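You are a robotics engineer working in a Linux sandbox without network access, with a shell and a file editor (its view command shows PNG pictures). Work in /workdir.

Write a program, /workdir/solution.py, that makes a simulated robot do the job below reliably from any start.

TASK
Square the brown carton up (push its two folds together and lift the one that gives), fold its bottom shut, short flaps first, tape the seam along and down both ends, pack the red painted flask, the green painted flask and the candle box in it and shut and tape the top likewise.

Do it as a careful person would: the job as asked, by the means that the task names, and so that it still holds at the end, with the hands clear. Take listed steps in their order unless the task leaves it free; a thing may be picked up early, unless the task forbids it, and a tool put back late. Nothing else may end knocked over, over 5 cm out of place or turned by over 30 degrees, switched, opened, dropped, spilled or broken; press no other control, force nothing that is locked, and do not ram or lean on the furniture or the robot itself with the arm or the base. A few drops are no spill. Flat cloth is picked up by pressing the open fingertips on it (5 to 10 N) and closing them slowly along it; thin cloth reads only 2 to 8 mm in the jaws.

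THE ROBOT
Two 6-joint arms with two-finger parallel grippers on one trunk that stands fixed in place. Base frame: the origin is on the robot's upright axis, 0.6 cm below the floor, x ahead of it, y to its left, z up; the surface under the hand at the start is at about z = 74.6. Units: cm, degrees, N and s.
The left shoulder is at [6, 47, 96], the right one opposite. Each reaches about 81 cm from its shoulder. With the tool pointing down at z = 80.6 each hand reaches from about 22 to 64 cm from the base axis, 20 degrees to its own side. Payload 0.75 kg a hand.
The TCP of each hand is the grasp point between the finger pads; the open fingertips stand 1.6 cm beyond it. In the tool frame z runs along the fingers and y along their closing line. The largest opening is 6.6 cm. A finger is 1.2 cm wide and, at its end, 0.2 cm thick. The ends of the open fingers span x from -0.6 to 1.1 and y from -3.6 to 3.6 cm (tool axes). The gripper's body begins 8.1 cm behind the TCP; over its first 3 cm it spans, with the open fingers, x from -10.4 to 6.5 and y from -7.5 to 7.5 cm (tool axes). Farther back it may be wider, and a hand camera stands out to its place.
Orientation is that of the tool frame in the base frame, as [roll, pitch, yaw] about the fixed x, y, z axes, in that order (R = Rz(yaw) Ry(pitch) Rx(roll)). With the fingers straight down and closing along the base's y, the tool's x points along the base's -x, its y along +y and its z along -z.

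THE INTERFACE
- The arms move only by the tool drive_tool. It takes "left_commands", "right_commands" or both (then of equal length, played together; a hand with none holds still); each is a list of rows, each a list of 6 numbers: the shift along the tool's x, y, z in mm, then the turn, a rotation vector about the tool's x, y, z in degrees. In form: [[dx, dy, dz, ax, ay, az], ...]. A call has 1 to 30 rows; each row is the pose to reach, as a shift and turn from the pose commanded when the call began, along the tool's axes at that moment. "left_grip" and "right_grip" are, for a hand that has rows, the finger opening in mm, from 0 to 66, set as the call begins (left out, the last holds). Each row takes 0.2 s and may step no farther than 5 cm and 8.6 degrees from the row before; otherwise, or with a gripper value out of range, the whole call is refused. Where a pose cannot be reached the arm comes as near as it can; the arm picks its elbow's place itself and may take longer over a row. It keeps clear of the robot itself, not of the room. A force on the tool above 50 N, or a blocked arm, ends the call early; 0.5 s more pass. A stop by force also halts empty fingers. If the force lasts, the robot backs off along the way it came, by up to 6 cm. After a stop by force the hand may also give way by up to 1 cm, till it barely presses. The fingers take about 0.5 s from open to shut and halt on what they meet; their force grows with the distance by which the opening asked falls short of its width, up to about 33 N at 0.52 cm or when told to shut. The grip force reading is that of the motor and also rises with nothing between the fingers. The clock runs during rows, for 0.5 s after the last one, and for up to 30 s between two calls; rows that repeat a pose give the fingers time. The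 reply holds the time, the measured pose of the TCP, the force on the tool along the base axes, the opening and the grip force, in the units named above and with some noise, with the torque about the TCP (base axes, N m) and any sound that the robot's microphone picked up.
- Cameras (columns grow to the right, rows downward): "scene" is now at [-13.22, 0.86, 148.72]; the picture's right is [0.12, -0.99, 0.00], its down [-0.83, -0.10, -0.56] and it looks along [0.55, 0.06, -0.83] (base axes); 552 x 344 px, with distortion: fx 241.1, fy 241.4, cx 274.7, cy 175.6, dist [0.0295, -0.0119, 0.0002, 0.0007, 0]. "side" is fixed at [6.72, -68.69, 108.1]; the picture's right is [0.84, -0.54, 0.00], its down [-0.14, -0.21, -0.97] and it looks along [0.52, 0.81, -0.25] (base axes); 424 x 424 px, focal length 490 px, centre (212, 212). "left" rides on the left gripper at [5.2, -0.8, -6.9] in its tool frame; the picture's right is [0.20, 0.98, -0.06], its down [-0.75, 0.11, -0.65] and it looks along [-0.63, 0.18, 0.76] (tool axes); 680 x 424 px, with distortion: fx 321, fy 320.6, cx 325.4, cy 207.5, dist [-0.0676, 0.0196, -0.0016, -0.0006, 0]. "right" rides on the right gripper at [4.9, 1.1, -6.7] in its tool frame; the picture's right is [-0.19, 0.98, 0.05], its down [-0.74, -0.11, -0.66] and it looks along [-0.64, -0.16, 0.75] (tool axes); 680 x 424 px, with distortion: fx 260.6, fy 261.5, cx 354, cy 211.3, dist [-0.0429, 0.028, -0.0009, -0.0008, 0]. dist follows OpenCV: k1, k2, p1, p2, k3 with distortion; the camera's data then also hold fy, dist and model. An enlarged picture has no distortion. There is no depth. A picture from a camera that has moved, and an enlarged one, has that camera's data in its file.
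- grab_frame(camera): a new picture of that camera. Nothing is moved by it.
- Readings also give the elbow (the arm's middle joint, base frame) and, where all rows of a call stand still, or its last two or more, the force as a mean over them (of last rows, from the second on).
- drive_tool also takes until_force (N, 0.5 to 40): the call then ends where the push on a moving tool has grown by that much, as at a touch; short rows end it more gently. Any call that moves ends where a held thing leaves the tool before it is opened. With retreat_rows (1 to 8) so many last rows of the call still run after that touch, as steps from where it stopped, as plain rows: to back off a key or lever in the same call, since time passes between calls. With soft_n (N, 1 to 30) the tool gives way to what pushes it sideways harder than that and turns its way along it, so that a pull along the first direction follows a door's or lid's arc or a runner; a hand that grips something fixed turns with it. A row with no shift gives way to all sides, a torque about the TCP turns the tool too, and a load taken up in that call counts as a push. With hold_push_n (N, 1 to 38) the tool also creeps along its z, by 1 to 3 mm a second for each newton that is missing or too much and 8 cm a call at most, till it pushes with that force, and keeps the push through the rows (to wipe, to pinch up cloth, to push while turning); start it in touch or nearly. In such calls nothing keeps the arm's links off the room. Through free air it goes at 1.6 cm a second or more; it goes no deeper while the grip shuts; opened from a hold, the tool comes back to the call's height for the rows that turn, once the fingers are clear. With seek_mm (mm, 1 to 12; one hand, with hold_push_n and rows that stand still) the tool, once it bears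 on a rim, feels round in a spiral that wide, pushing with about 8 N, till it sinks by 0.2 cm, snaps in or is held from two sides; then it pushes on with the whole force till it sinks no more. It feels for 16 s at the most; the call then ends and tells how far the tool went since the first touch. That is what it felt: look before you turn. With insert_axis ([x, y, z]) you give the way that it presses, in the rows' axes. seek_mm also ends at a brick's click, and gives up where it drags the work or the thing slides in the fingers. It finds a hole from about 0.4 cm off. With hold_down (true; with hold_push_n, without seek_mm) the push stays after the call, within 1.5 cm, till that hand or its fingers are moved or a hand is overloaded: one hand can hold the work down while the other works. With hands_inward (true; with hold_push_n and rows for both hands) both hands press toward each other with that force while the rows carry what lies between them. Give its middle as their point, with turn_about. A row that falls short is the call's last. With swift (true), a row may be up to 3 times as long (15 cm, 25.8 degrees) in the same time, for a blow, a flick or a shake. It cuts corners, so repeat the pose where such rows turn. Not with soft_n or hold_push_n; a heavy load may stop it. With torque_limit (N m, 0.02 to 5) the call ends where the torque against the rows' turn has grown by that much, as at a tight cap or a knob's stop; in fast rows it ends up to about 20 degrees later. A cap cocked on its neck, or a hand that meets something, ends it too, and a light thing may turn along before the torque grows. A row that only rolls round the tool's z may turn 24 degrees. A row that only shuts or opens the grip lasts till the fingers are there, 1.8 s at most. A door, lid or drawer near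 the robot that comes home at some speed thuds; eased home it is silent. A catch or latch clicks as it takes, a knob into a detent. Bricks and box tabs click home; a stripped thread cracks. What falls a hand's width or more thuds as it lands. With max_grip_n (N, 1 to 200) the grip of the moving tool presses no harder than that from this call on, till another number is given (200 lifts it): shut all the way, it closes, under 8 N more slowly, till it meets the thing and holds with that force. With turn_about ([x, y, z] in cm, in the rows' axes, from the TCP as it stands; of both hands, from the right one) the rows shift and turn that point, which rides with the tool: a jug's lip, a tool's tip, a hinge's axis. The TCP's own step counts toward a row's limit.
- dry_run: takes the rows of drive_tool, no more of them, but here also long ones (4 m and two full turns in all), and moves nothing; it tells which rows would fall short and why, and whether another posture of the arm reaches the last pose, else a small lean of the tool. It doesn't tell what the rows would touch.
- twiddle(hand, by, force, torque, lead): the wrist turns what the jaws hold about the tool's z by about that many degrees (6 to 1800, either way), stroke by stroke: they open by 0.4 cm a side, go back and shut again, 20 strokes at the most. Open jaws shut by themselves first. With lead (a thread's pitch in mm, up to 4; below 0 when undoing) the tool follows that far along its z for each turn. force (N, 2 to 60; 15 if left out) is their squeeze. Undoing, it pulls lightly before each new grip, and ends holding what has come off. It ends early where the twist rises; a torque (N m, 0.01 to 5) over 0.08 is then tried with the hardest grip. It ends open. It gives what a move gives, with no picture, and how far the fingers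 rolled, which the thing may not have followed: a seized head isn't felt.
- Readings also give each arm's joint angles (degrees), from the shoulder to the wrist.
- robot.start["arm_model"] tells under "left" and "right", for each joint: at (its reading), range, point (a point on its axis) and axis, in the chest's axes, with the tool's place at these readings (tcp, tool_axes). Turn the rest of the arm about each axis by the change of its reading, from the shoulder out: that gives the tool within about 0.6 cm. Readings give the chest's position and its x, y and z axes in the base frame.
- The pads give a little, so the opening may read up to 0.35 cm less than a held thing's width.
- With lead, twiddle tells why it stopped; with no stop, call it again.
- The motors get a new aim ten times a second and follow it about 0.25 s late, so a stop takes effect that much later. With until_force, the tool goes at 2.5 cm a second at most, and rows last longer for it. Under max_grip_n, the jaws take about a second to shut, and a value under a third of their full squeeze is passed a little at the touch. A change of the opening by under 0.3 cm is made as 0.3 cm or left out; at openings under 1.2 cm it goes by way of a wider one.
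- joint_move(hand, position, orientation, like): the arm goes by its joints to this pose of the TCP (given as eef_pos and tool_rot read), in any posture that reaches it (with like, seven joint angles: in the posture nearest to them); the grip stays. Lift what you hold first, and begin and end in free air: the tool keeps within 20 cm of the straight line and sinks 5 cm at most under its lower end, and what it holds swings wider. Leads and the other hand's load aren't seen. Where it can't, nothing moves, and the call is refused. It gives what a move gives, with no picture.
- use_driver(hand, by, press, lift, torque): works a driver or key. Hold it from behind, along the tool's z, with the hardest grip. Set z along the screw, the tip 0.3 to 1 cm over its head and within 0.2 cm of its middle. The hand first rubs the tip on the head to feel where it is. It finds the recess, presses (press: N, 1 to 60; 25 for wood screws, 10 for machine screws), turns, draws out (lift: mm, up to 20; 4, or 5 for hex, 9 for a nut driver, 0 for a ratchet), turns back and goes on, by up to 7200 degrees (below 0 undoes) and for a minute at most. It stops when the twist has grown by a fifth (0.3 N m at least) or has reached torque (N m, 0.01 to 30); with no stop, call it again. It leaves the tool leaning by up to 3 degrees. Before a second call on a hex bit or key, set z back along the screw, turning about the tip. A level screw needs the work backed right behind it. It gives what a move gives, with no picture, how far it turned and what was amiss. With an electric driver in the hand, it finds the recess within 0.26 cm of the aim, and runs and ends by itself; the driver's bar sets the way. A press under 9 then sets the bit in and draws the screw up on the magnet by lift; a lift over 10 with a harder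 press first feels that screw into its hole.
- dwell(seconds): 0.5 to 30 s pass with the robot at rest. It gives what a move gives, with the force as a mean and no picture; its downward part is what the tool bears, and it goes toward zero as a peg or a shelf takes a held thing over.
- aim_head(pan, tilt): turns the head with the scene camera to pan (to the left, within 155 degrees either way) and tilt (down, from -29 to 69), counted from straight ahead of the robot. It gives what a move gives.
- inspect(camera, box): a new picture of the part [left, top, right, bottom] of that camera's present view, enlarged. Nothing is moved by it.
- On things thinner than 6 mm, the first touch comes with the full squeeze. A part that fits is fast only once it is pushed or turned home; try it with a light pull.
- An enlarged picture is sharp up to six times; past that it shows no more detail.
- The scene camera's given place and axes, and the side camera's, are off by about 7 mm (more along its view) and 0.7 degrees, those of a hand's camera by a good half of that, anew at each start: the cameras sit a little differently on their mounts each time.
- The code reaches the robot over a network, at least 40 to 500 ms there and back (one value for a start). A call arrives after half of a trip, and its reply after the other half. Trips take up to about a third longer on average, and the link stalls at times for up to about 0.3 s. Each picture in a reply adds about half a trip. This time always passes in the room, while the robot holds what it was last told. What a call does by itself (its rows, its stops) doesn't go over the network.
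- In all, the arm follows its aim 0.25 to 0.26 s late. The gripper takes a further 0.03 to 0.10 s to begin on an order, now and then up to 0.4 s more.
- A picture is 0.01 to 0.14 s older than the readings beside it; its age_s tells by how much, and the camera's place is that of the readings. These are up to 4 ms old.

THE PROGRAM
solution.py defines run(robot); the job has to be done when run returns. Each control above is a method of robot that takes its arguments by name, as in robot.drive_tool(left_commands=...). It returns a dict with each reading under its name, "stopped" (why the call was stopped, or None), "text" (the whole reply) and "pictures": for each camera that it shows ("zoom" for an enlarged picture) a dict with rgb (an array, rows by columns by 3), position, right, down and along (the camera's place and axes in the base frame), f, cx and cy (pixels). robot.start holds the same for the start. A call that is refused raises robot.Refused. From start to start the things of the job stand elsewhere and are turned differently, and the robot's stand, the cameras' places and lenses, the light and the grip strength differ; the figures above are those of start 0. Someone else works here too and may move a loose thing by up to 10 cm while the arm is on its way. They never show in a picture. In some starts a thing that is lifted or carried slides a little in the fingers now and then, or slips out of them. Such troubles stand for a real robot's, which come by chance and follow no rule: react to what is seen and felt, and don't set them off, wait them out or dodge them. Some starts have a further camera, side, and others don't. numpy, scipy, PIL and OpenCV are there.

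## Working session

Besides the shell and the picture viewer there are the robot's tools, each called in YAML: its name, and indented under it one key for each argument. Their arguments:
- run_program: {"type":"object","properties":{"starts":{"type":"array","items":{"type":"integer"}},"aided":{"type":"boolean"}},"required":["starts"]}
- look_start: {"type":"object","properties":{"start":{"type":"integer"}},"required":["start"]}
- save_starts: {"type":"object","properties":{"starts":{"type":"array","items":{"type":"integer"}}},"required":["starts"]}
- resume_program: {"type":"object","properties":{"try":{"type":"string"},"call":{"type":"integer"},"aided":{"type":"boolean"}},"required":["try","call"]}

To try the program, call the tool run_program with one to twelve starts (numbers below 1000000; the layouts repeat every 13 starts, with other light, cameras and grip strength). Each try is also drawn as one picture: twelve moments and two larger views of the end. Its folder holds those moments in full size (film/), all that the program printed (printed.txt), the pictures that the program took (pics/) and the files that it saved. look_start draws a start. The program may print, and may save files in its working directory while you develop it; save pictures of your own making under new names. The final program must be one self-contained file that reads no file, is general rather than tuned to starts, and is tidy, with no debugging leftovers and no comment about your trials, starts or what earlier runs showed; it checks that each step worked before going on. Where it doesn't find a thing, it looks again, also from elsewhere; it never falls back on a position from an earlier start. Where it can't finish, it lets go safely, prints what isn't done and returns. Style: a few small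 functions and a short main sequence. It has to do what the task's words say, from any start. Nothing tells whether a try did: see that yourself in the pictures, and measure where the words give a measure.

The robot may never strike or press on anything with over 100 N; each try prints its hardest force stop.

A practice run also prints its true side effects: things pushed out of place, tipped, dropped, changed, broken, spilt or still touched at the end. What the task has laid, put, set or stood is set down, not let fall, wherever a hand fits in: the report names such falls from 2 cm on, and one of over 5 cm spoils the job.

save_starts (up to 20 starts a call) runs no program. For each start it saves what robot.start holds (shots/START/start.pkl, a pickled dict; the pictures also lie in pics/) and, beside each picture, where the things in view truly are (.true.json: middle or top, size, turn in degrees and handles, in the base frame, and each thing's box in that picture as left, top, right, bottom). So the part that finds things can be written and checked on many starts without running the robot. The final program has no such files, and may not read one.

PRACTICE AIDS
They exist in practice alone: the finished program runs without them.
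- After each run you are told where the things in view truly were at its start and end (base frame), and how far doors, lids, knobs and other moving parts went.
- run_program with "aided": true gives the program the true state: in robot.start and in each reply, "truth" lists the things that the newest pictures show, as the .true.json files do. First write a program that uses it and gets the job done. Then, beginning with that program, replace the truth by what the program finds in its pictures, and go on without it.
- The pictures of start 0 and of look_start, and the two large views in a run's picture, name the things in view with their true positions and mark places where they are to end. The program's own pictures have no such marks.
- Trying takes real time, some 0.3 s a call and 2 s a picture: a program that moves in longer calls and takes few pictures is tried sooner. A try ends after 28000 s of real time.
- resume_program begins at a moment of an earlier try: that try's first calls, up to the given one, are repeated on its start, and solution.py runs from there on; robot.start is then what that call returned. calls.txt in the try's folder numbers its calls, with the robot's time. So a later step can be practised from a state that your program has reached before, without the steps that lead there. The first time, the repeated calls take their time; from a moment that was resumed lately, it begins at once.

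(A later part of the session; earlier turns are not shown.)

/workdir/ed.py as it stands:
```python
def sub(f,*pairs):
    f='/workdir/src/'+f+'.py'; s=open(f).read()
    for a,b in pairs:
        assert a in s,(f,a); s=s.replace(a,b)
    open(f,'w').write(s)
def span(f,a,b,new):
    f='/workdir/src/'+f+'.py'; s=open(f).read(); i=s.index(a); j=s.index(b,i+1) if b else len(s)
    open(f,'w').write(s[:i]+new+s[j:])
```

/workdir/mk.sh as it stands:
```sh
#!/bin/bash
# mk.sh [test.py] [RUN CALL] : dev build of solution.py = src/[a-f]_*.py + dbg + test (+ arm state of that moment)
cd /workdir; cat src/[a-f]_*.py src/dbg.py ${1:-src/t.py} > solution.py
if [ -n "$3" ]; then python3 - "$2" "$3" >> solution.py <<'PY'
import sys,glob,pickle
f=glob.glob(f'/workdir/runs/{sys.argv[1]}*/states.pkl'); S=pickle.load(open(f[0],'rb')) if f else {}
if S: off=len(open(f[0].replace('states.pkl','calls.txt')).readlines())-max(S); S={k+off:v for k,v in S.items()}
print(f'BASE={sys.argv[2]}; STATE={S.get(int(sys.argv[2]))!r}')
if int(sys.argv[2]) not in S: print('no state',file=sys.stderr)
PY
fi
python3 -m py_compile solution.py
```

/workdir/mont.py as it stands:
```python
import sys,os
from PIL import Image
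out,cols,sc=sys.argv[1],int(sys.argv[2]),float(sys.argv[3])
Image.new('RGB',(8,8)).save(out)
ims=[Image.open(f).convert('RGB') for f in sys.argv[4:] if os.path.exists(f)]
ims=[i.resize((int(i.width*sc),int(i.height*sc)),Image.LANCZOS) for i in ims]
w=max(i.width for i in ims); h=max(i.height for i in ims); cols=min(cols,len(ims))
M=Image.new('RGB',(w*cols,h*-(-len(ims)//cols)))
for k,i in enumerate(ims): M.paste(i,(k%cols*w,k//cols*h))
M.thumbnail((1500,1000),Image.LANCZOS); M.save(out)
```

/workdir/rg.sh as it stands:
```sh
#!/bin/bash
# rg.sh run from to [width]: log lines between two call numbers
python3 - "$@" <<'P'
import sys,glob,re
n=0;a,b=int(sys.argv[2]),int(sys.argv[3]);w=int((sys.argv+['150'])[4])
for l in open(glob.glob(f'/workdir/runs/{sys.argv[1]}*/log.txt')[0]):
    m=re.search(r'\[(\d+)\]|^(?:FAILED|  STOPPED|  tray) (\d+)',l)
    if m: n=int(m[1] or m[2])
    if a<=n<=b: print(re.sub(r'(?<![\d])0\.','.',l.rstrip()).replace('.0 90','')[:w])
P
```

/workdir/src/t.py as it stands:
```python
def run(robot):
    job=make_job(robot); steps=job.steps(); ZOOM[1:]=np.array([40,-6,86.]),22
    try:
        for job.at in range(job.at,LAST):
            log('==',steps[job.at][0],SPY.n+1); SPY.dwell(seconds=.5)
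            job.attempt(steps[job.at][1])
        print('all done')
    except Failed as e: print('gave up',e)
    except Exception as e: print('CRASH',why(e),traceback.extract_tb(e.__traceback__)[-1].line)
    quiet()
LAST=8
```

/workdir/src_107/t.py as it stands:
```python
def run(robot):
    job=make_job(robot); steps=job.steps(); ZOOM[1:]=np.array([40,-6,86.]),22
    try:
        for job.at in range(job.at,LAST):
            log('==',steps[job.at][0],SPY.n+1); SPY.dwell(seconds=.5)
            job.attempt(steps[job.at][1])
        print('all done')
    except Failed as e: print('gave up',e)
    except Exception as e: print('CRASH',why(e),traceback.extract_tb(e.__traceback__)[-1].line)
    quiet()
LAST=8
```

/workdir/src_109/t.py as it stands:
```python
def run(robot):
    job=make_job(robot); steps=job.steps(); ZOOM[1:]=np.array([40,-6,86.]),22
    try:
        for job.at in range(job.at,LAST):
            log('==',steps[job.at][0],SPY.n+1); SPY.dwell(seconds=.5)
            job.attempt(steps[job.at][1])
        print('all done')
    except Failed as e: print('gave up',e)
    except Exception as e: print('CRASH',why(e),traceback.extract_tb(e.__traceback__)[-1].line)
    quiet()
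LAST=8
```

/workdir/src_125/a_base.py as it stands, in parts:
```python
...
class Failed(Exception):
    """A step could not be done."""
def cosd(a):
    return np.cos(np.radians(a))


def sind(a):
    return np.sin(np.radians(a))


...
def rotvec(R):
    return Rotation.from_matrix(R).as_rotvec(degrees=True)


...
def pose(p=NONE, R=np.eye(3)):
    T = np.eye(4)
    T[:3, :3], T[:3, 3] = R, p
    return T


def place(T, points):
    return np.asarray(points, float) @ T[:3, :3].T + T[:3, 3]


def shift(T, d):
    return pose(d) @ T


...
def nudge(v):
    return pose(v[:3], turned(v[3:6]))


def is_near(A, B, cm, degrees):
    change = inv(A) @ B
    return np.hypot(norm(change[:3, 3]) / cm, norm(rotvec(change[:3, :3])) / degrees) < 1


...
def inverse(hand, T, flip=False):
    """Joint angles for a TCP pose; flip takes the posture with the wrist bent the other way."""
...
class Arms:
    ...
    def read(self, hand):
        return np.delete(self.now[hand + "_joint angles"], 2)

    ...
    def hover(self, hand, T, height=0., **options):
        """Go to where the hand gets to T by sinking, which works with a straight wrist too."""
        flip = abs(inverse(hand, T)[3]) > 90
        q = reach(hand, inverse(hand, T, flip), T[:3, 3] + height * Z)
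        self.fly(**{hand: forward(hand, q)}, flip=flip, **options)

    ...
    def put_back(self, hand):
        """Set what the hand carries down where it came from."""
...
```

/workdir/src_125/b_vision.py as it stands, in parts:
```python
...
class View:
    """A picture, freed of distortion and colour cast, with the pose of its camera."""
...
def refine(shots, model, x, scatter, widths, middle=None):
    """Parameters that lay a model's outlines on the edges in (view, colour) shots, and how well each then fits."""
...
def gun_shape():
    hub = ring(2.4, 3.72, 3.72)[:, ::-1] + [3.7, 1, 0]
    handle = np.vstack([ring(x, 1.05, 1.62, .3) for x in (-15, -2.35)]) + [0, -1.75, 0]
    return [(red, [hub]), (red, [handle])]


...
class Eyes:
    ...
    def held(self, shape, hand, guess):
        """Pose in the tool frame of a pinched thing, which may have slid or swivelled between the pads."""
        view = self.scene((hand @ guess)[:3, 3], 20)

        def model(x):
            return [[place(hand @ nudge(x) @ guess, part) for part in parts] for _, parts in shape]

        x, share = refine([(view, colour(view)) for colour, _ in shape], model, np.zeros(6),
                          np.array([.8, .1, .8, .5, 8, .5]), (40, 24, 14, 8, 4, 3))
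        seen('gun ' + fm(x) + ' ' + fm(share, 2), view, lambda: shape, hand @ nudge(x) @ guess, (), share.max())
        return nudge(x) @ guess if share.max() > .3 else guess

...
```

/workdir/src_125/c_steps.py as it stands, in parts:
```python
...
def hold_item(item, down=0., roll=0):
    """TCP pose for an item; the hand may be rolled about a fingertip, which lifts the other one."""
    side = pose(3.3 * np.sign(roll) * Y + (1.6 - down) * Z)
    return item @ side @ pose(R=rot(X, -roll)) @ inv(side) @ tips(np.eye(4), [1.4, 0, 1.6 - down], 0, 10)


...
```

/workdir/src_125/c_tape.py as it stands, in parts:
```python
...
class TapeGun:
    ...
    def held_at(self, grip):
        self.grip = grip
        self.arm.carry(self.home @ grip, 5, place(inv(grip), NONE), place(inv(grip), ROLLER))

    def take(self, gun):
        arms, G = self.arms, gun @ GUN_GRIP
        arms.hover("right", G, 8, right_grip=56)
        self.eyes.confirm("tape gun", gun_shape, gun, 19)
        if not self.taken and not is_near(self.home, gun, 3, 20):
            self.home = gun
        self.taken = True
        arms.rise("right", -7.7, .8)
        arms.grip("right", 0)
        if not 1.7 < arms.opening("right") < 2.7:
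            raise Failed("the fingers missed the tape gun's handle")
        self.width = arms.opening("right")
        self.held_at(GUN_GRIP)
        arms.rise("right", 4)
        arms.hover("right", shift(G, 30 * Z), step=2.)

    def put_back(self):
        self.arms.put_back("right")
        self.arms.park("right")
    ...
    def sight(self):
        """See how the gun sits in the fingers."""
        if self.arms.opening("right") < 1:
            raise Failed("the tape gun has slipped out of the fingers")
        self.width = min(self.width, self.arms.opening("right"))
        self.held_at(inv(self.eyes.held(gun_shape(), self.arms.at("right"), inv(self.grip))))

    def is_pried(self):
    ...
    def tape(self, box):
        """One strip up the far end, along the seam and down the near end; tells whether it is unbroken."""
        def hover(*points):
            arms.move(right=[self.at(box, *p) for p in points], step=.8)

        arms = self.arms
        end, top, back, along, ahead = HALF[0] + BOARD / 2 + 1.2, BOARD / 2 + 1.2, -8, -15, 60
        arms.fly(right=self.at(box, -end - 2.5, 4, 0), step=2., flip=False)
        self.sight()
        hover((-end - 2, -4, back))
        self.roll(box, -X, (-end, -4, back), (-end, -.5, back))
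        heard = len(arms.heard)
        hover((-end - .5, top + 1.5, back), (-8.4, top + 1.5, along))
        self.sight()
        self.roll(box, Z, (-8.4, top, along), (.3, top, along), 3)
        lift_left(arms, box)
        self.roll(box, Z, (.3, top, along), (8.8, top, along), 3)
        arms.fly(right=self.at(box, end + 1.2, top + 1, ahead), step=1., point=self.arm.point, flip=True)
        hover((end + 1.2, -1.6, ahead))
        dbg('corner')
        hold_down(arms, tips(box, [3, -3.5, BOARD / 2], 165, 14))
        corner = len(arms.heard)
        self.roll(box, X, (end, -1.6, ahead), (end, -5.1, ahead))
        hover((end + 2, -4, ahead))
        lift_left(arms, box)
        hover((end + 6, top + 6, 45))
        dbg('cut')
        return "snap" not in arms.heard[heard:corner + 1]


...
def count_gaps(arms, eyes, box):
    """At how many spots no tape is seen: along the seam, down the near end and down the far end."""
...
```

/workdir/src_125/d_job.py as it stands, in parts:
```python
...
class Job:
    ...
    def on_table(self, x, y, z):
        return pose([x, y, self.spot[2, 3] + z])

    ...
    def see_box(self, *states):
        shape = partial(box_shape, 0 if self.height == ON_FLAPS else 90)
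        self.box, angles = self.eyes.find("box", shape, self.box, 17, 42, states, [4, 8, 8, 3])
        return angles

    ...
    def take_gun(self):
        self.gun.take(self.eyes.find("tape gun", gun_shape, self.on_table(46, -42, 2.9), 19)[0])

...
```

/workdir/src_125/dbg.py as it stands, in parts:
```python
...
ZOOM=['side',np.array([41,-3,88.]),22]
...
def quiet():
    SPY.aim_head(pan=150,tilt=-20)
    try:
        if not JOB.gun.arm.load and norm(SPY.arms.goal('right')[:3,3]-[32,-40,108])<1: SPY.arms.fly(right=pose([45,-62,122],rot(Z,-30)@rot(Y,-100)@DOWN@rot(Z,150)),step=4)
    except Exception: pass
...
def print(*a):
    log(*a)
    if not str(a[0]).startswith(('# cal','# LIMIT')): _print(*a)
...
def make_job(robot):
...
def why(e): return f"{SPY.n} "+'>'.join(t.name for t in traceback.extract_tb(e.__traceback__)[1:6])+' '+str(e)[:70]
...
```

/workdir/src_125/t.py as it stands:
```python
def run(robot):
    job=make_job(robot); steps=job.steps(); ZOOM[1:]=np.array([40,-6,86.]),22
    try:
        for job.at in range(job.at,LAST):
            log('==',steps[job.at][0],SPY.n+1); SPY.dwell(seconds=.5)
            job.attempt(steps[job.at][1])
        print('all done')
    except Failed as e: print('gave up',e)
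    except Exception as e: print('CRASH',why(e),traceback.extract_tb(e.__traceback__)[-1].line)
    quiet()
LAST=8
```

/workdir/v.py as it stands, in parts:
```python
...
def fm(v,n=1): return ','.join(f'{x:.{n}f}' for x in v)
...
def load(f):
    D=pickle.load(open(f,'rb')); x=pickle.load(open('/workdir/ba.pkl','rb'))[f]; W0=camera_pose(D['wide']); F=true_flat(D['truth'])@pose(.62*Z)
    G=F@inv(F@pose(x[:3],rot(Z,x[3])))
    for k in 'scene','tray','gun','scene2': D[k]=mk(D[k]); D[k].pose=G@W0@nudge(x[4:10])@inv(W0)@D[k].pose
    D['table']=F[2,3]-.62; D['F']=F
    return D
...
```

resume_program:
  try: "125_start125"
  call: 293
  aided: true

```text
start 125: the program ran to its end; ended at 741 s after 3 calls; force stops 0; side effects: gift green is still touched; picture: runs/127_start125/film.png
truly, at the start (base frame, cm): brown carton middle [47.0, -7.4, 74.0], turned -95.0 degrees; red painted flask middle [42.3, 24.7, 76.0], turned 86.0 degrees; brown carton inside top [43.0, -7.0, 81.7], turned -95.0 degrees; green painted flask middle [50.5, 26.2, 76.0], turned -99.0 degrees; candle box middle [59.6, 25.7, 75.9], turned 111.0 degrees; order tray middle [51.3, 25.8, 74.7], turned -90.0 degrees; brown carton left bottom flap middle [39.2, -4.2, 74.7], turned to 0.0 degrees (shut 90.0, open 0.0); brown carton front bottom flap middle [38.6, -6.7, 74.0], turned to 0.0 degrees (shut 90.0, open 0.0); brown carton back bottom flap middle [37.4, -21.6, 74.9], turned to 0.0 degrees (shut 90.0, open 0.0); brown carton left wall middle [47.2, -4.9, 74.7], turned to 2.0 degrees (shut 90.0, open 0.0); brown carton back wall middle [45.7, -22.3, 74.9], turned to 178.0 degrees (shut 90.0, open 0.0); brown carton left top flap middle [55.2, -5.6, 74.7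], turned to 0.0 degrees (shut 90.0, open 0.0); brown carton front top flap middle [55.3, -8.1, 74.0], turned to 0.0 degrees (shut 90.0, open 0.0); brown carton back top flap middle [54.1, -23.0, 74.9], turned to 0.0 degrees (shut 90.0, open 0.0); checked cloth middle [66.7, 50.1, 75.9], its own corners [[73.4, 50.1, 76.9], [72.6, 42.5, 74.0], [73.1, 44.5, 76.7], [62.0, 60.7, 73.9]], 22% lying open; red tape gun middle [49.1, -42.2, 76.8], turned 50.0 degrees
truly, at the end (base frame, cm): brown carton middle [46.1, 3.4, 78.6], turned -33.0 degrees; red painted flask middle [43.3, -2.2, 76.0], turned 98.0 degrees; brown carton inside top [42.0, -3.1, 74.6], turned -33.0 degrees; green painted flask middle [41.5, -2.9, 79.1], turned -126.0 degrees; candle box middle [59.2, 25.7, 75.9], turned 111.0 degrees; brown carton back bottom flap middle [39.9, -6.4, 74.0], turned to 90.1 degrees (shut 90.0, open 0.0); brown carton back wall middle [37.9, -9.6, 78.6], turned to 90.3 degrees (shut 90.0, open 0.0); brown carton front bottom flap middle [44.0, 0.2, 74.0], turned to 90.1 degrees (shut 90.0, open 0.0); brown carton left bottom flap middle [36.6, 0.3, 74.4], turned to 89.7 degrees (shut 90.0, open 0.0); brown carton right bottom flap middle [47.4, -6.5, 74.4], turned to 89.7 degrees (shut 90.0, open 0.0); brown carton left wall middle [33.4, 2.4, 78.6], turned to 89.7 degrees (shut 90.0, open 0.0); brown carton back top flap middle [36.3, -12.0, 85.6], turned to -49.7 degrees (shut 90.0, open 0.0); brown carton right wall middle [50.6, -8.6, 78.6], turned to 89.7 degrees (shut 90.0, open 0.0); brown carton front top flap middle [46.1, 3.4, 87.0], turned to 0.1 degrees (shut 90.0, open 0.0); brown carton left top flap middle [33.4, 2.4, 86.6], turned to 0.0 degrees (shut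 90.0, open 0.0); brown carton right top flap middle [50.6, -8.6, 86.6], turned to -0.0 degrees (shut 90.0, open 0.0)
truly, parts that move: brown carton left bottom flap turns from 90 (shut) to 0 (open) degrees: 0 at the start, 0 to 93.4 on the way, 89.7 at the end; brown carton front bottom flap turns from 90 (shut) to 0 (open) degrees: 0 at the start, -0.1 to 90.5 on the way, 90.1 at the end; brown carton back bottom flap turns from 90 (shut) to 0 (open) degrees: 0 at the start, -9.2 to 90.3 on the way, 90.1 at the end; brown carton left wall turns from 90 (shut) to 0 (open) degrees: 2 at the start, 2 to 135 on the way, 89.7 at the end; brown carton back wall turns from 90 (shut) to 0 (open) degrees: 178 at the start, 45 to 178 on the way, 90.3 at the end; brown carton left top flap turns from 90 (shut) to 0 (open) degrees: 0 at the start, 0 to 0 on the way, 0 at the end; brown carton front top flap turns from 90 (shut) to 0 (open) degrees: 0 at the start, -2.9 to 5.6 on the way, 0.1 at the end; brown carton back top flap turns from 90 (shut) to 0 (open) degrees: 0 at the start, -96.8 to 4.3 on the way, -49.7 at the end
['left_eef_pos: [40.66, -3.52, 80.22]', 'left_ft_force: [-13.6, 17.8, 25.5]', 'left_grip_width: 5.83', 'left_grip_force: 31.4']
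[([43.2, -2.1, 76.1], 99.0, 5)]
```

```bash
cd /workdir && sed -n 250,272p runs/125_start125/calls.txt | tr '\n' ';'; ./rg.sh 126_start134 560 760 150 | grep  "gun\|strip\|tape\|  p" | head -40
```

```text
250 638.2 s drive_tool;251 638.4 s inspect;252 641.0 s drive_tool;253 642.2 s drive_tool;254 646.1 s drive_tool;255 647.8 s drive_tool;256 649.3 s drive_tool;257 650.6 s drive_tool;258 652.2 s drive_tool;259 654.4 s drive_tool;260 656.7 s drive_tool;261 660.3 s drive_tool;262 663.9 s drive_tool;263 667.4 s drive_tool;264 668.9 s drive_tool;265 670.6 s drive_tool;266 673.2 s drive_tool;267 679.6 s drive_tool;268 683.2 s drive_tool;269 683.5 s grab_frame;270 687.2 s drive_tool;271 687.4 s inspect;272 688.5 s inspect;== tape 589
# tape gun [591] 43.3,-42.8,76.6 -40 () s1.00
# gun -.1,-.0,.2,-.0,4.2,-.0 .00,.11 [599] 56.6,-12.8,101.4 50 () s.11
  p 602 z-4 felt .0 miss 2.1,-.4,.5 F 3.2 slip -1.0,-.0,-2.8 2 g2.22 G20.3
  p 603 z-4 felt -2.1 miss .8,-.2,.5 F 6.2 slip -1.0,.2,-2.8 5 g2.26 G19.8
  p 604 z-0 felt -2.1 miss 4.4,-.4,.5 F -.1 slip -.9,.1,-2.7 3 g2.22 G20.6
# gun .0,-.0,.3,-.0,4.1,.0 .00,.13 [606] 57.5,-13.5,92.5 115 () s.13
  p 608 z-4 felt .0 miss 1.5,-.2,.4 F 5.6 slip -.7,.2,-2.6 4 g2.26 G19.9
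  p 609 z-0 felt .0 miss 5.4,-.6,.6 F -.0 slip -.8,.3,-2.7 6 g2.29 G20.5
# gun 1.3,-.0,2.0,.1,11.4,-.1 .96,.70 [612] 56.4,-9.2,98.4 106 () s.96
  p 634 z-2 felt .0 miss -.7,.1,.2 F -4.9 slip .0,-.3,.3 -4 g2.18 G19.7
  p 635 z-2 felt -.7 miss -.7,.3,.3 F -5.0 slip .1,-.5,.3 -7 g2.29 G20.1  rip
  p 636 z-5 felt -.7 miss -.8,.1,.6 F -4.8 slip .2,-.6,.3 -8 g2.29 G20.2  rip rip, snap, rip
# tape .09,.59,.58,.59,.59,.59,.59,.59,.60,.59 [656] 40.7,-2.0,82.9 144 (90,90,90,90) s.00
# tape .22,.19,.19 [656] 40.7,-2.0,82.9 144 (90,90,90,90) s.00
# tape -.00,.00,.16 [656] 40.7,-2.0,82.9 144 (90,90,90,90) s.00
# another strip 1 0 2 True
== tape 688
# tape gun [690] 43.4,-43.1,76.6 -45 () s.90
# gun .1,.0,.2,.1,4.5,-.1 .76,.61 [698] 57.2,-13.8,101.5 53 () s.76
  p 701 z-4 felt .0 miss .6,-.2,.2 F 4.5 slip -.2,-.0,1.0 1 g2.26 G20.6
  p 702 z-0 felt .0 miss 1.2,-.2,.1 F 4.1 slip -.2,.1,1.1 3 g2.26 G20.1  rip
# gun -.3,.0,.1,.0,3.6,-.0 1.00,.71 [705] 55.1,-12.8,98.1 130 () s1.00
  p 727 z-2 felt .0 miss -.1,.1,.0 F -5.6 slip -.2,-.1,.5 -0 g2.22 G20.0  rip
  p 728 z-5 felt -.1 miss .0,.1,.6 F -6.3 slip -.3,-.2,.5 -0 g2.18 G20.2  rip rip
# tape .61,.59,.58,.60,.61,.58,.59,.58,.59,.61 [748] 41.0,-3.4,82.9 145 (90,90,90,90) s.00
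# tape .27,.24,.24 [748] 41.0,-3.4,82.9 145 (90,90,90,90) s.00
# tape .15,.10,.17 [748] 41.0,-3.4,82.9 145 (90,90,90,90) s.00
```

resume_program:
  try: "125_start125"
  call: 264
  aided: true

```text
start 125: the program ran to its end; ended at 672 s after 3 calls; force stops 0; side effects: gift red is still touched; picture: runs/128_start125/film.png
truly, at the start (base frame, cm): brown carton middle [47.0, -7.4, 74.0], turned -95.0 degrees; red painted flask middle [42.3, 24.7, 76.0], turned 86.0 degrees; brown carton inside top [43.0, -7.0, 81.7], turned -95.0 degrees; green painted flask middle [50.5, 26.2, 76.0], turned -99.0 degrees; candle box middle [59.6, 25.7, 75.9], turned 111.0 degrees; order tray middle [51.3, 25.8, 74.7], turned -90.0 degrees; brown carton left bottom flap middle [39.2, -4.2, 74.7], turned to 0.0 degrees (shut 90.0, open 0.0); brown carton front bottom flap middle [38.6, -6.7, 74.0], turned to 0.0 degrees (shut 90.0, open 0.0); brown carton back bottom flap middle [37.4, -21.6, 74.9], turned to 0.0 degrees (shut 90.0, open 0.0); brown carton left wall middle [47.2, -4.9, 74.7], turned to 2.0 degrees (shut 90.0, open 0.0); brown carton back wall middle [45.7, -22.3, 74.9], turned to 178.0 degrees (shut 90.0, open 0.0); brown carton left top flap middle [55.2, -5.6, 74.7], turned to 0.0 degrees (shut 90.0, open 0.0); brown carton front top flap middle [55.3, -8.1, 74.0], turned to 0.0 degrees (shut 90.0, open 0.0); brown carton back top flap middle [54.1, -23.0, 74.9], turned to 0.0 degrees (shut 90.0, open 0.0); checked cloth middle [66.7, 50.1, 75.9], its own corners [[73.4, 50.1, 76.9], [72.6, 42.5, 74.0], [73.1, 44.5, 76.7], [62.0, 60.7, 73.9]], 22% lying open; red tape gun middle [49.1, -42.2, 76.8], turned 50.0 degrees
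truly, at the end (base frame, cm): brown carton middle [46.1, 3.3, 78.6], turned -33.0 degrees; red painted flask middle [47.3, -6.3, 77.0], turned 61.0 degrees; brown carton inside top [41.9, -3.2, 74.6], turned -33.0 degrees; green painted flask middle [50.1, 26.2, 76.0], turned -99.0 degrees; candle box middle [59.2, 25.7, 75.9], turned 111.0 degrees; brown carton right bottom flap middle [47.3, -6.7, 74.4], turned to 89.8 degrees (shut 90.0, open 0.0); brown carton right wall middle [50.5, -8.7, 78.6], turned to 89.7 degrees (shut 90.0, open 0.0); brown carton back bottom flap middle [39.9, -6.5, 74.0], turned to 90.1 degrees (shut 90.0, open 0.0); brown carton front bottom flap middle [44.0, 0.0, 74.0], turned to 90.1 degrees (shut 90.0, open 0.0); brown carton back wall middle [37.8, -9.7, 78.6], turned to 90.3 degrees (shut 90.0, open 0.0); brown carton right top flap middle [50.6, -8.7, 86.6], turned to -0.0 degrees (shut 90.0, open 0.0); brown carton left bottom flap middle [36.6, 0.2, 74.4], turned to 89.8 degrees (shut 90.0, open 0.0); brown carton front top flap middle [46.1, 3.3, 87.0], turned to 0.1 degrees (shut 90.0, open 0.0); brown carton back top flap middle [36.3, -12.2, 85.6], turned to -49.8 degrees (shut 90.0, open 0.0); brown carton left wall middle [33.4, 2.3, 78.6], turned to 89.7 degrees (shut 90.0, open 0.0); brown carton left top flap middle [33.4, 2.3, 86.6], turned to 0.0 degrees (shut 90.0, open 0.0)
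truly, parts that move: brown carton left bottom flap turns from 90 (shut) to 0 (open) degrees: 0 at the start, 0 to 93.4 on the way, 89.8 at the end; brown carton front bottom flap turns from 90 (shut) to 0 (open) degrees: 0 at the start, -0.1 to 90.5 on the way, 90.1 at the end; brown carton back bottom flap turns from 90 (shut) to 0 (open) degrees: 0 at the start, -9.2 to 90.3 on the way, 90.1 at the end; brown carton left wall turns from 90 (shut) to 0 (open) degrees: 2 at the start, 2 to 135 on the way, 89.7 at the end; brown carton back wall turns from 90 (shut) to 0 (open) degrees: 178 at the start, 45 to 178 on the way, 90.3 at the end; brown carton left top flap turns from 90 (shut) to 0 (open) degrees: 0 at the start, 0 to 0 on the way, 0 at the end; brown carton front top flap turns from 90 (shut) to 0 (open) degrees: 0 at the start, -2.9 to 5.6 on the way, 0.1 at the end; brown carton back top flap turns from 90 (shut) to 0 (open) degrees: 0 at the start, -96.8 to 4.3 on the way, -49.8 at the end
['left_eef_pos: [46.69, -6.41, 78.42]', 'left_ft_force: [-5.7, 7.4, 3.6]', 'left_grip_width: 6.6', 'left_grip_force: 0.0']
[([47.3, -6.3, 77.1], 60.0, 24)]
```

```bash
cd /workdir && cat v.py | head -30; cat > /tmp/h.py <<'E'
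exec(open('/workdir/v.py').read().split("if __name__")[0])
import time
for f in ['126_start125/v0180','126_start125/v0200','126_start125/v0272','126_start134/v0599','126_start134/v0606','126_start134/v0698']:
    d=pickle.load(open(f'/workdir/runs/{f}.pkl','rb')); view=View.__new__(View); vars(view).update(d['view']); view.rgb=np.float32(view.rgb)
    hand=d['T']@GUN_GRIP; guess=inv(GUN_GRIP); shape=gun_shape()
    def model(x): return [[place(hand @ nudge(x) @ guess, part) for part in parts] for _, parts in shape]
    for a in (-25,0,25):
        t=time.time(); x,share=refine([(view,c(view)) for c,_ in shape],model,np.r_[0,0,0,0,a,0.],np.array([.8,.1,.8,.5,8,.5]),(40,24,14,8,4,3))
        print(f,a,np.round(x,1),np.round(share,2),round(time.time()-t,2))
E
python3 /tmp/h.py
```

```text
import sys,glob,pickle,time,json
exec(''.join(open(f).read() for f in sorted(glob.glob('/workdir/src/[a-f]_*.py'))))
np.set_printoptions(precision=2,suppress=True,linewidth=200)
def fm(v,n=1): return ','.join(f'{x:.{n}f}' for x in v)
def mk(d):
    v=View.__new__(View); vars(v).update(d); return v
def draw(view,parts=None,col=(0,255,0),im=None,k=1):
    if im is None: im=cv2.resize(np.uint8(np.clip(view.rgb[...,::-1]*190,0,255)),None,fx=k,fy=k)
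    if parts is not None:
        w,n=outline(view,parts,4)
        for p in view.project(w@np.vstack(parts)): cv2.circle(im,tuple(np.int32(16*((p.clip(-999,9999)+.5)*k-.5))),12,col,-1,cv2.LINE_AA,4)
    return im
def grey(a): return cv2.cvtColor(np.uint8(np.clip(np.nan_to_num(a,nan=.3)*200,0,255)),cv2.COLOR_GRAY2BGR)
def sheet(ims,cols,k=1.,f='/tmp/a.png'):
    H=max(i.shape[0] for i in ims);W=max(i.shape[1] for i in ims); S=np.zeros((H*-(-len(ims)//cols),W*cols,3),np.uint8)
    for n,i in enumerate(ims): S[n//cols*H:n//cols*H+i.shape[0],n%cols*W:n%cols*W+i.shape[1]]=i
    cv2.imwrite(f,cv2.resize(S,None,fx=k,fy=k,interpolation=cv2.INTER_AREA))
CAL=sorted(glob.glob('/workdir/runs/06[89]*/cal.pkl'))
def true_flat(t):
    n=[k for k in('brown carton','left wall','back wall') if k in t][0]
    a=[v for k,v in t.items() if k in('brown carton','inside top')][0]['yaw']
    f=[np.array(t[k]['centre']) for k in('left bottom flap','back bottom flap','left top flap','back top flap')]; a=heading(f[1]+f[3]-f[0]-f[2])
    return pose(t['brown carton']['centre']+rot(Z,a)@[7.5,0,-.18],rot(Z,a))
def load(f):
    D=pickle.load(open(f,'rb')); x=pickle.load(open('/workdir/ba.pkl','rb'))[f]; W0=camera_pose(D['wide']); F=true_flat(D['truth'])@pose(.62*Z)
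    G=F@inv(F@pose(x[:3],rot(Z,x[3])))
    for k in 'scene','tray','gun','scene2': D[k]=mk(D[k]); D[k].pose=G@W0@nudge(x[4:10])@inv(W0)@D[k].pose
    D['table']=F[2,3]-.62; D['F']=F
    return D
def tp(t): return pose(t['centre'],rot(Z,t['yaw']))
126_start125/v0180 -25 [  0.2  -0.    0.3   0.  -23.7   0. ] [0.   0.06] 0.07
126_start125/v0180 0 [-0.  -0.   0.   0.  -0.6 -0. ] [0.   0.07] 0.06
126_start125/v0180 25 [ 0.8 -0.   0.9 -0.1 34.2 -0. ] [0.19 0.5 ] 0.06
126_start125/v0200 -25 [  0.1  -0.    0.4   0.  -24.8   0. ] [0.   0.07] 0.05
126_start125/v0200 0 [-0.1 -0.   0.1 -0.   0.6  0. ] [0.   0.09] 0.05
126_start125/v0200 25 [ 0.8  0.   0.6  0.  34.5 -0.1] [0.22 0.74] 0.06
126_start125/v0272 -25 [-0.   0.   0.   0.1 -0.1 -0.1] [0.93 0.76] 0.06
126_start125/v0272 0 [-0.   0.   0.   0.   0.  -0.1] [0.93 0.74] 0.05
126_start125/v0272 25 [ 0.   0.  -0.   0.   0.1 -0.1] [0.97 0.74] 0.06
126_start134/v0599 -25 [ -0.    0.   -0.1   0.  -23.8   0. ] [0.   0.03] 0.06
126_start134/v0599 0 [ 0.2 -0.   0.3 -0.   3.1  0. ] [0.   0.14] 0.06
126_start134/v0599 25 [ 1.5 -0.   1.7  0.1 17.5 -0.1] [0.26 0.59] 0.05
126_start134/v0606 -25 [ -0.    0.   -0.2   0.  -23.2   0. ] [0.   0.03] 0.06
126_start134/v0606 0 [ 0.3 -0.   0.6 -0.   4.3 -0. ] [0.   0.23] 0.06
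126_start134/v0606 25 [ 1.3 -0.   1.7  0.1 15.1 -0. ] [0.26 0.67] 0.06
126_start134/v0698 -25 [-0.   0.  -0.   0.1 -0.2 -0.1] [0.76 0.61] 0.06
126_start134/v0698 0 [-0.   0.   0.   0.1 -0.  -0.1] [0.76 0.61] 0.05
126_start134/v0698 25 [ 0.2 -0.   0.3  0.   2.4 -0. ] [0.14 0.56] 0.06
```

```bash
cd /workdir && python3 - <<'E'
exec(open('/workdir/ed.py').read())
sub('b_vision',("""        x, share = refine([(view, colour(view)) for colour, _ in shape], model, np.zeros(6),
                          np.array([.8, .1, .8, .5, 8, .5]), (40, 24, 14, 8, 4, 3))
""","""        shots, scatter = [(view, colour(view)) for colour, _ in shape], np.array([.8, .1, .8, .5, 8, .5])
        x, share = max((refine(shots, model, np.r_[NONE, swivel * Y], scatter, (40, 24, 14, 8, 4, 3), 0 * scatter)
                        for swivel in (0, 25, -25)), key=lambda fit: fit[1].sum())
"""))
E
cat > src/t3.py <<'E'
def run(robot):
    job=make_job(robot); ZOOM[1:]=np.array([40,-6,90.]),22
    try:
        print(job.gun.tape(job.box)); job.gun.put_back(); job.see_box(SHUT,SPRUNG); print(count_gaps(job.arms,job.eyes,job.box))
    except Exception as e: print('END',why(e))
    quiet()
E
sed -n 170,182p runs/126_start125/calls.txt | tr '\n' ';'; ./mk.sh src/t3.py 126_start125 178
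```

```text
170 395.2 s inspect;171 395.7 s inspect;172 399.8 s drive_tool;173 399.9 s inspect;174 403.0 s drive_tool;175 404.6 s drive_tool;176 406.5 s drive_tool;177 409.8 s drive_tool;178 416.6 s drive_tool;179 417.9 s drive_tool;180 418.0 s inspect;181 421.2 s drive_tool;182 422.7 s drive_tool;
```

resume_program:
  try: "126_start125"
  call: 178
  aided: true

```text
start 125: the program ran to its end; ended at 505 s after 49 calls; force stops 0; side effects: carton back bottom is still touched; carton front bottom is still touched; tape gun is still touched; picture: runs/129_start125/film.png
truly, at the start (base frame, cm): brown carton middle [47.0, -7.4, 74.0], turned -95.0 degrees; red painted flask middle [42.3, 24.7, 76.0], turned 86.0 degrees; brown carton inside top [43.0, -7.0, 81.7], turned -95.0 degrees; green painted flask middle [50.5, 26.2, 76.0], turned -99.0 degrees; candle box middle [59.6, 25.7, 75.9], turned 111.0 degrees; order tray middle [51.3, 25.8, 74.7], turned -90.0 degrees; brown carton left bottom flap middle [39.2, -4.2, 74.7], turned to 0.0 degrees (shut 90.0, open 0.0); brown carton front bottom flap middle [38.6, -6.7, 74.0], turned to 0.0 degrees (shut 90.0, open 0.0); brown carton back bottom flap middle [37.4, -21.6, 74.9], turned to 0.0 degrees (shut 90.0, open 0.0); brown carton left wall middle [47.2, -4.9, 74.7], turned to 2.0 degrees (shut 90.0, open 0.0); brown carton back wall middle [45.7, -22.3, 74.9], turned to 178.0 degrees (shut 90.0, open 0.0); brown carton left top flap middle [55.2, -5.6, 74.7], turned to 0.0 degrees (shut 90.0, open 0.0); brown carton front top flap middle [55.3, -8.1, 74.0], turned to 0.0 degrees (shut 90.0, open 0.0); brown carton back top flap middle [54.1, -23.0, 74.9], turned to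 0.0 degrees (shut 90.0, open 0.0); checked cloth middle [66.7, 50.1, 75.9], its own corners [[73.4, 50.1, 76.9], [72.6, 42.5, 74.0], [73.1, 44.5, 76.7], [62.0, 60.7, 73.9]], 22% lying open; red tape gun middle [49.1, -42.2, 76.8], turned 50.0 degrees
truly, at the end (base frame, cm): brown carton middle [45.4, 1.5, 86.0], turned 145.0 degrees; red painted flask middle [42.3, 24.7, 76.0], turned 86.0 degrees; green painted flask middle [50.5, 26.2, 76.0], turned -99.0 degrees; candle box middle [59.6, 25.7, 75.9], turned 111.0 degrees; red tape gun middle [58.1, -11.7, 106.6], turned 69.0 degrees; brown carton front bottom flap middle [43.2, -1.6, 90.5], turned to 90.3 degrees (shut 90.0, open 0.0); brown carton back bottom flap middle [39.0, -8.1, 90.5], turned to 90.3 degrees (shut 90.0, open 0.0); brown carton back wall middle [36.9, -11.3, 86.0], turned to 89.2 degrees (shut 90.0, open 0.0); brown carton left bottom flap middle [46.3, -8.6, 90.2], turned to 90.0 degrees (shut 90.0, open 0.0); brown carton front top flap middle [45.3, 1.4, 77.6], turned to 1.6 degrees (shut 90.0, open 0.0); brown carton back top flap middle [36.8, -11.3, 77.6], turned to -0.3 degrees (shut 90.0, open 0.0); brown carton left wall middle [49.5, -10.7, 86.0], turned to 90.8 degrees (shut 90.0, open 0.0); brown carton left top flap middle [49.5, -10.7, 78.0], turned to 0.0 degrees (shut 90.0, open 0.0); leaflet middle [77.5, -12.9, 87.1], turned -94.0 degrees; order tray middle [51.3, 25.8, 74.7], turned -90.0 degrees
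truly, parts that move: brown carton left bottom flap turns from 90 (shut) to 0 (open) degrees: 0 at the start, 0 to 94.8 on the way, 90 at the end; brown carton front bottom flap turns from 90 (shut) to 0 (open) degrees: 0 at the start, 0 to 90.5 on the way, 90.3 at the end; brown carton back bottom flap turns from 90 (shut) to 0 (open) degrees: 0 at the start, -9.4 to 90.3 on the way, 90.3 at the end; brown carton left wall turns from 90 (shut) to 0 (open) degrees: 2 at the start, 2 to 135 on the way, 90.8 at the end; brown carton back wall turns from 90 (shut) to 0 (open) degrees: 178 at the start, 45 to 178 on the way, 89.2 at the end; brown carton left top flap turns from 90 (shut) to 0 (open) degrees: 0 at the start, 0 to 0 on the way, 0 at the end; brown carton front top flap turns from 90 (shut) to 0 (open) degrees: 0 at the start, -3.1 to 5.9 on the way, 1.6 at the end; brown carton back top flap turns from 90 (shut) to 0 (open) degrees: 0 at the start, -1 to 4.6 on the way, -0.3 at the end
END 226 tape>roll the tape did not stick
```

```bash
cd /workdir && python3 - <<'E'
exec(open('/workdir/ed.py').read())
sub('c_tape',("""    def take(self, gun):
""","""    def take(self, gun, box):
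        \"\"\"Pick the gun up and bring it over the far end of the box.\"\"\"
"""),("""        arms.hover("right", shift(G, 30 * Z), step=2.)
""","""        arms.hover("right", shift(G, 30 * Z), step=2.)
        arms.fly(right=self.at(box, -HALF[0] - 3.9, 4, 0), step=2., flip=False)
        self.sight()
"""),("""        self.held_at(inv(self.eyes.held(gun_shape(), self.arms.at("right"), inv(self.grip))))
""","""        grip = inv(self.eyes.held(gun_shape(), self.arms.at("right"), inv(self.grip)))
        log('# grip change', fm((inv(GUN_GRIP) @ grip)[:3, 3]), fm(rotvec((inv(GUN_GRIP) @ grip)[:3, :3])))
        if not is_near(GUN_GRIP, grip, 6, 20):
            raise Failed("the tape gun has turned in the fingers")
        self.held_at(grip)
"""),("""        arms.fly(right=self.at(box, -end - 2.5, 4, 0), step=2., flip=False)
        self.sight()
""",""))
sub('d_job',("self.on_table(46, -42, 2.9), 19)[0])","self.on_table(46, -42, 2.9), 19)[0], self.box)"))
E
grep -h "^# gun" runs/1[01]*/log.txt | awk '{split($3,a,","); printf "%s ", a[5]}'; ls runs | sed 's/_start.*//' | uniq | tr '\n' ' '; df -h /workdir | tail -1
```

```text
8.6 1.1 7.9 -0.1 7.9 -0.0 8.1 1.4 8.0 -0.1 8.2 -0.2 4.5 -0.2 8.2 1.3 1.5 1.8 8.5 1.3 8.5 1.6 8.9 0.9 8.2 1.0 -0.2 -0.1 -0.0 -0.2 -0.6 -0.2 2.4 1.8 2.1 2.6 5.3 3.4 3.1 0.4 6.6 -0.2 -0.2 0.1 -0.1 0.0 1.4 -0.5 1.2 -0.3 7.3 0.0 1.7 -1.5 5.3 -0.1 -0.0 -0.4 0.7 -0.4 1.1 -0.4 -0.5 0.0 3.2 -0.4 002 003 004 005 006 007 008 009 010 011 012 013 014 015 016 017 018 019 020 021 022 023 024 025 026 027 028 029 030 031 032 033 034 035 036 037 038 039 040 041 042 043 044 045 046 047 048 049 050 051 052 053 054 055 056 057 058 059 060 061 062 063 064 065 066 067 068 069 070 071 072 073 074 075 076 077 078 079 080 081 082 083 084 085 086 087 088 089 090 091 092 093 094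 095 096 097 098 099 100 101 102 103 104 105 106 107 108 109 110 111 112 113 114 115 116 117 118 119 120 121 122 123 124 125 126 127 128 129 /dev/vda        252G  8.5G   73G  11% /
```

```bash
cd /workdir && cat > solution.py <<'E'
def run(robot):
    print([l for l in robot.start['text'].split('\n') if l.startswith(('left_eef','left_grip','left_ft','heard'))])
    r=robot.grab_frame(camera='left')
    print([(t['centre'],t['yaw'],t['tilt'],t['size']) for t in r['truth'] if 'red p' in t['name']])
    robot.aim_head(pan=150,tilt=-20)
E
```

```text
(no output)
```

resume_program:
  try: "125_start125"
  call: 265
  aided: true

```text
start 125: the program ran to its end; ended at 674 s after 2 calls; force stops 0; side effects: gift red is still touched; picture: runs/130_start125/film.png
truly, at the start (base frame, cm): brown carton middle [47.0, -7.4, 74.0], turned -95.0 degrees; red painted flask middle [42.3, 24.7, 76.0], turned 86.0 degrees; brown carton inside top [43.0, -7.0, 81.7], turned -95.0 degrees; green painted flask middle [50.5, 26.2, 76.0], turned -99.0 degrees; candle box middle [59.6, 25.7, 75.9], turned 111.0 degrees; order tray middle [51.3, 25.8, 74.7], turned -90.0 degrees; brown carton left bottom flap middle [39.2, -4.2, 74.7], turned to 0.0 degrees (shut 90.0, open 0.0); brown carton front bottom flap middle [38.6, -6.7, 74.0], turned to 0.0 degrees (shut 90.0, open 0.0); brown carton back bottom flap middle [37.4, -21.6, 74.9], turned to 0.0 degrees (shut 90.0, open 0.0); brown carton left wall middle [47.2, -4.9, 74.7], turned to 2.0 degrees (shut 90.0, open 0.0); brown carton back wall middle [45.7, -22.3, 74.9], turned to 178.0 degrees (shut 90.0, open 0.0); brown carton left top flap middle [55.2, -5.6, 74.7], turned to 0.0 degrees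 (shut 90.0, open 0.0); brown carton front top flap middle [55.3, -8.1, 74.0], turned to 0.0 degrees (shut 90.0, open 0.0); brown carton back top flap middle [54.1, -23.0, 74.9], turned to 0.0 degrees (shut 90.0, open 0.0); checked cloth middle [66.7, 50.1, 75.9], its own corners [[73.4, 50.1, 76.9], [72.6, 42.5, 74.0], [73.1, 44.5, 76.7], [62.0, 60.7, 73.9]], 22% lying open; red tape gun middle [49.1, -42.2, 76.8], turned 50.0 degrees
truly, at the end (base frame, cm): brown carton middle [46.1, 3.3, 78.6], turned -33.0 degrees; red painted flask middle [45.8, -4.8, 78.4], turned 78.0 degrees; brown carton inside top [42.0, -3.2, 74.6], turned -33.0 degrees; green painted flask middle [50.1, 26.2, 76.0], turned -99.0 degrees; candle box middle [59.2, 25.7, 75.9], turned 111.0 degrees; brown carton right bottom flap middle [47.3, -6.7, 74.4], turned to 89.8 degrees (shut 90.0, open 0.0); brown carton right wall middle [50.5, -8.7, 78.6], turned to 89.7 degrees (shut 90.0, open 0.0); brown carton back bottom flap middle [39.9, -6.5, 74.0], turned to 90.1 degrees (shut 90.0, open 0.0); brown carton front bottom flap middle [44.0, 0.1, 74.0], turned to 90.1 degrees (shut 90.0, open 0.0); brown carton back wall middle [37.9, -9.7, 78.6], turned to 90.3 degrees (shut 90.0, open 0.0); brown carton right top flap middle [50.6, -8.7, 86.6], turned to -0.0 degrees (shut 90.0, open 0.0); brown carton front top flap middle [46.1, 3.3, 87.0], turned to 0.0 degrees (shut 90.0, open 0.0); brown carton left bottom flap middle [36.6, 0.2, 74.4], turned to 89.8 degrees (shut 90.0, open 0.0); brown carton back top flap middle [36.3, -12.2, 85.6], turned to -49.8 degrees (shut 90.0, open 0.0); brown carton left wall middle [33.4, 2.3, 78.6], turned to 89.7 degrees (shut 90.0, open 0.0); brown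 carton left top flap middle [33.4, 2.3, 86.6], turned to 0.0 degrees (shut 90.0, open 0.0)
truly, parts that move: brown carton left bottom flap turns from 90 (shut) to 0 (open) degrees: 0 at the start, 0 to 89.8 on the way, 89.8 at the end; brown carton front bottom flap turns from 90 (shut) to 0 (open) degrees: 0 at the start, 0 to 90.1 on the way, 90.1 at the end; brown carton back bottom flap turns from 90 (shut) to 0 (open) degrees: 0 at the start, 0 to 90.1 on the way, 90.1 at the end; brown carton left wall turns from 90 (shut) to 0 (open) degrees: 2 at the start, 2 to 89.7 on the way, 89.7 at the end; brown carton back wall turns from 90 (shut) to 0 (open) degrees: 178 at the start, 90.3 to 178 on the way, 90.3 at the end; brown carton left top flap turns from 90 (shut) to 0 (open) degrees: 0 at the start, 0 to 0 on the way, 0 at the end; brown carton front top flap turns from 90 (shut) to 0 (open) degrees: 0 at the start, 0 to 0.1 on the way, 0 at the end; brown carton back top flap turns from 90 (shut) to 0 (open) degrees: 0 at the start, -49.8 to 0 on the way, -49.8 at the end
['left_eef_pos: [45.25, -5.02, 80.06]', 'left_ft_force: [8.1, -12.4, -6.2]', 'left_grip_width: 6.6', 'left_grip_force: 0.1']
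[([45.6, -4.8, 78.7], 75.0, 23, [13.5, 6.2, 3.3])]
```

```bash
cd /workdir && python3 mont.py /tmp/a.png 2 0.9 $(ls runs/128_start125/pics/*left.png | tail -1) $(ls runs/130_start125/pics/*left.png | tail -1)
```

```text
(no output)
```

View /tmp/a.png

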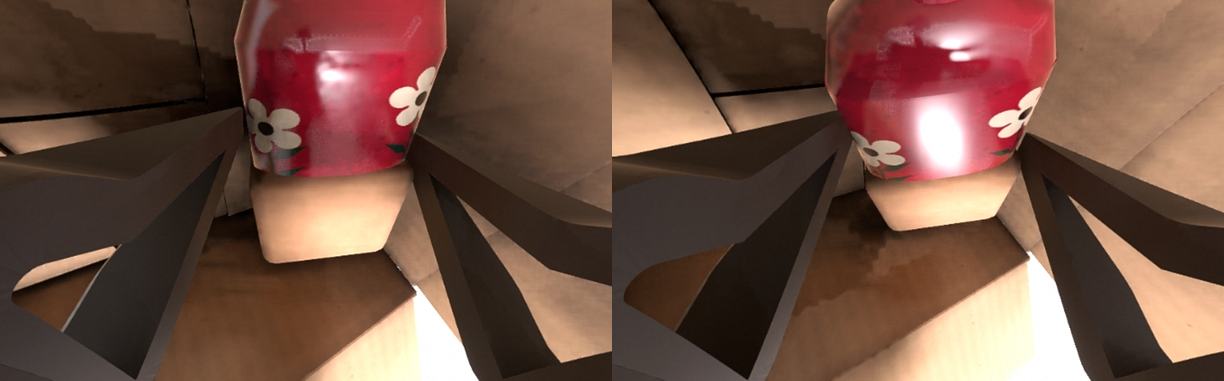

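```bash
cd /workdir && cat > /tmp/h.py <<'E'
exec(open('/workdir/v.py').read())
for bx,by,az,tz in ((41,-3.3,146,74),(42.5,-5,141,74.9),(42.5,-5,151,73)):
  box=pose([bx,by,tz+ON_BOTTOM],rot(Z,az))
  def at(s, z, roll, aside=0.):
        height = z + 1.6 * cosd(roll) + 2.3 * sind(roll) - ON_BOTTOM + 2 * BOARD
        return hold_item(box @ pose([s, aside, height], rot(Y, roll) @ rot(Z, 90)), 2.2)
  for a in ((-5.8,0,30),(1.1,0,8),(1.1,4.3,8),(-2.3,3.2,20),(1.1,0,0),(1.1,3.2,0),(-1,0,0),(-1,0,6),(-1,0,10),(-2.3,3.2,10)):
    T=at(*a); print(a,fm(inverse('left',T),0),fm(place(inv(box)@T,HAND)[:,0]))
  print()
E
python3 /tmp/h.py; grep -h "items" runs/11[0-9]*/log.txt runs/12*/log.txt runs/10*/log.txt | grep -o "gre -\?[0-9]\.[0-9],-\?[0-9]\.[^;]*" | sort -u | awk '{print $2,$3,$4}' | awk 'NR%2' | tr '\n' '|'
```

```text
(-5.8, 0, 30) 55,58,55,-1,36,-71 -9.2,-3.0,-7.9,5.1,-2.4,-0.3
(1.1, 0, 8) 54,57,52,8,60,-74 -2.5,4.6,-5.1,9.8,2.0,2.6
(1.1, 4.3, 8) 54,54,51,7,65,-73 -2.5,4.6,-5.1,9.8,2.0,2.6
(-2.3, 3.2, 20) 55,53,56,3,49,-73 -5.9,0.9,-6.3,7.8,0.0,1.4
(1.1, 0, 0) 53,67,34,10,77,-73 -2.5,4.7,-6.4,8.6,1.1,1.1
(1.1, 3.2, 0) 53,64,32,10,80,-72 -2.5,4.7,-6.4,8.6,1.1,1.1
(-1, 0, 0) 53,77,13,9,87,-72 -4.6,2.6,-8.5,6.5,-1.0,-1.0
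(-1, 0, 6) 53,66,34,8,71,-73 -4.6,2.5,-7.5,7.4,-0.3,0.1
(-1, 0, 10) 54,61,45,7,62,-74 -4.6,2.4,-6.8,7.9,0.2,0.9
(-2.3, 3.2, 10) 53,63,34,7,70,-73 -5.9,1.1,-8.1,6.6,-1.1,-0.4

(-5.8, 0, 30) 54,64,41,3,44,-80 -9.2,-3.0,-7.9,5.1,-2.4,-0.3
(1.1, 0, 8) 54,64,37,8,69,-78 -2.5,4.6,-5.1,9.8,2.0,2.6
(1.1, 4.3, 8) 54,61,34,8,75,-77 -2.5,4.6,-5.1,9.8,2.0,2.6
(-2.3, 3.2, 20) 54,59,41,5,57,-79 -5.9,0.9,-6.3,7.8,0.0,1.4
(1.1, 0, 0) 53,76,13,10,88,-76 -2.5,4.7,-6.4,8.6,1.1,1.1
(1.1, 3.2, 0) 53,73,13,10,91,-75 -2.5,4.7,-6.4,8.6,1.1,1.1
(-1, 0, 0) 53,76,13,10,88,-76 -4.6,2.6,-8.5,6.5,-1.0,-1.0
(-1, 0, 6) 53,76,13,8,83,-77 -4.6,2.5,-7.5,7.4,-0.3,0.1
(-1, 0, 10) 53,73,19,7,76,-77 -4.6,2.4,-6.8,7.9,0.2,0.9
(-2.3, 3.2, 10) 53,73,13,7,82,-77 -5.9,1.1,-8.1,6.6,-1.1,-0.4

(-5.8, 0, 30) 55,65,42,-5,42,-64 -9.2,-3.0,-7.9,5.1,-2.4,-0.3
(1.1, 0, 8) 55,65,38,6,65,-67 -2.5,4.6,-5.1,9.8,2.0,2.6
(1.1, 4.3, 8) 55,62,37,6,70,-67 -2.5,4.6,-5.1,9.8,2.0,2.6
(-2.3, 3.2, 20) 55,60,43,1,54,-66 -5.9,0.9,-6.3,7.8,0.0,1.4
(1.1, 0, 0) 53,78,13,9,85,-66 -2.5,4.7,-6.4,8.6,1.1,1.1
(1.1, 3.2, 0) 53,75,13,9,88,-66 -2.5,4.7,-6.4,8.6,1.1,1.1
(-1, 0, 0) 53,78,13,9,85,-67 -4.6,2.6,-8.5,6.5,-1.0,-1.0
(-1, 0, 6) 53,78,13,7,80,-67 -4.6,2.5,-7.5,7.4,-0.3,0.1
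(-1, 0, 10) 54,72,24,5,70,-67 -4.6,2.4,-6.8,7.9,0.2,0.9
(-2.3, 3.2, 10) 53,75,13,5,79,-67 -5.9,1.1,-8.1,6.6,-1.1,-0.4

0.2,-0.2,-7.1 -2 4|0.5,0.0,-7.3 -3 4|0.7,-0.1,-7.2 6 5|0.7,-0.4,-7.1 -4 4|0.8,-0.1,-7.2 6 5|0.8,-0.7,-7.0 -10 0|1.1,-0.5,-7.2 7 5|1.1,0.5,-7.2 3 5|1.2,-0.2,-7.2 6 5|1.2,0.3,-7.2 3 5|1.2,0.4,-7.2 0 5|1.3,-0.6,-7.1 -9 5|1.3,0.5,-7.2 5 5|1.4,0.2,-7.2 3 5|1.5,-0.4,-7.2 5 5|1.5,0.4,-7.2 2 5|1.6,0.0,-7.1 2 5|
```

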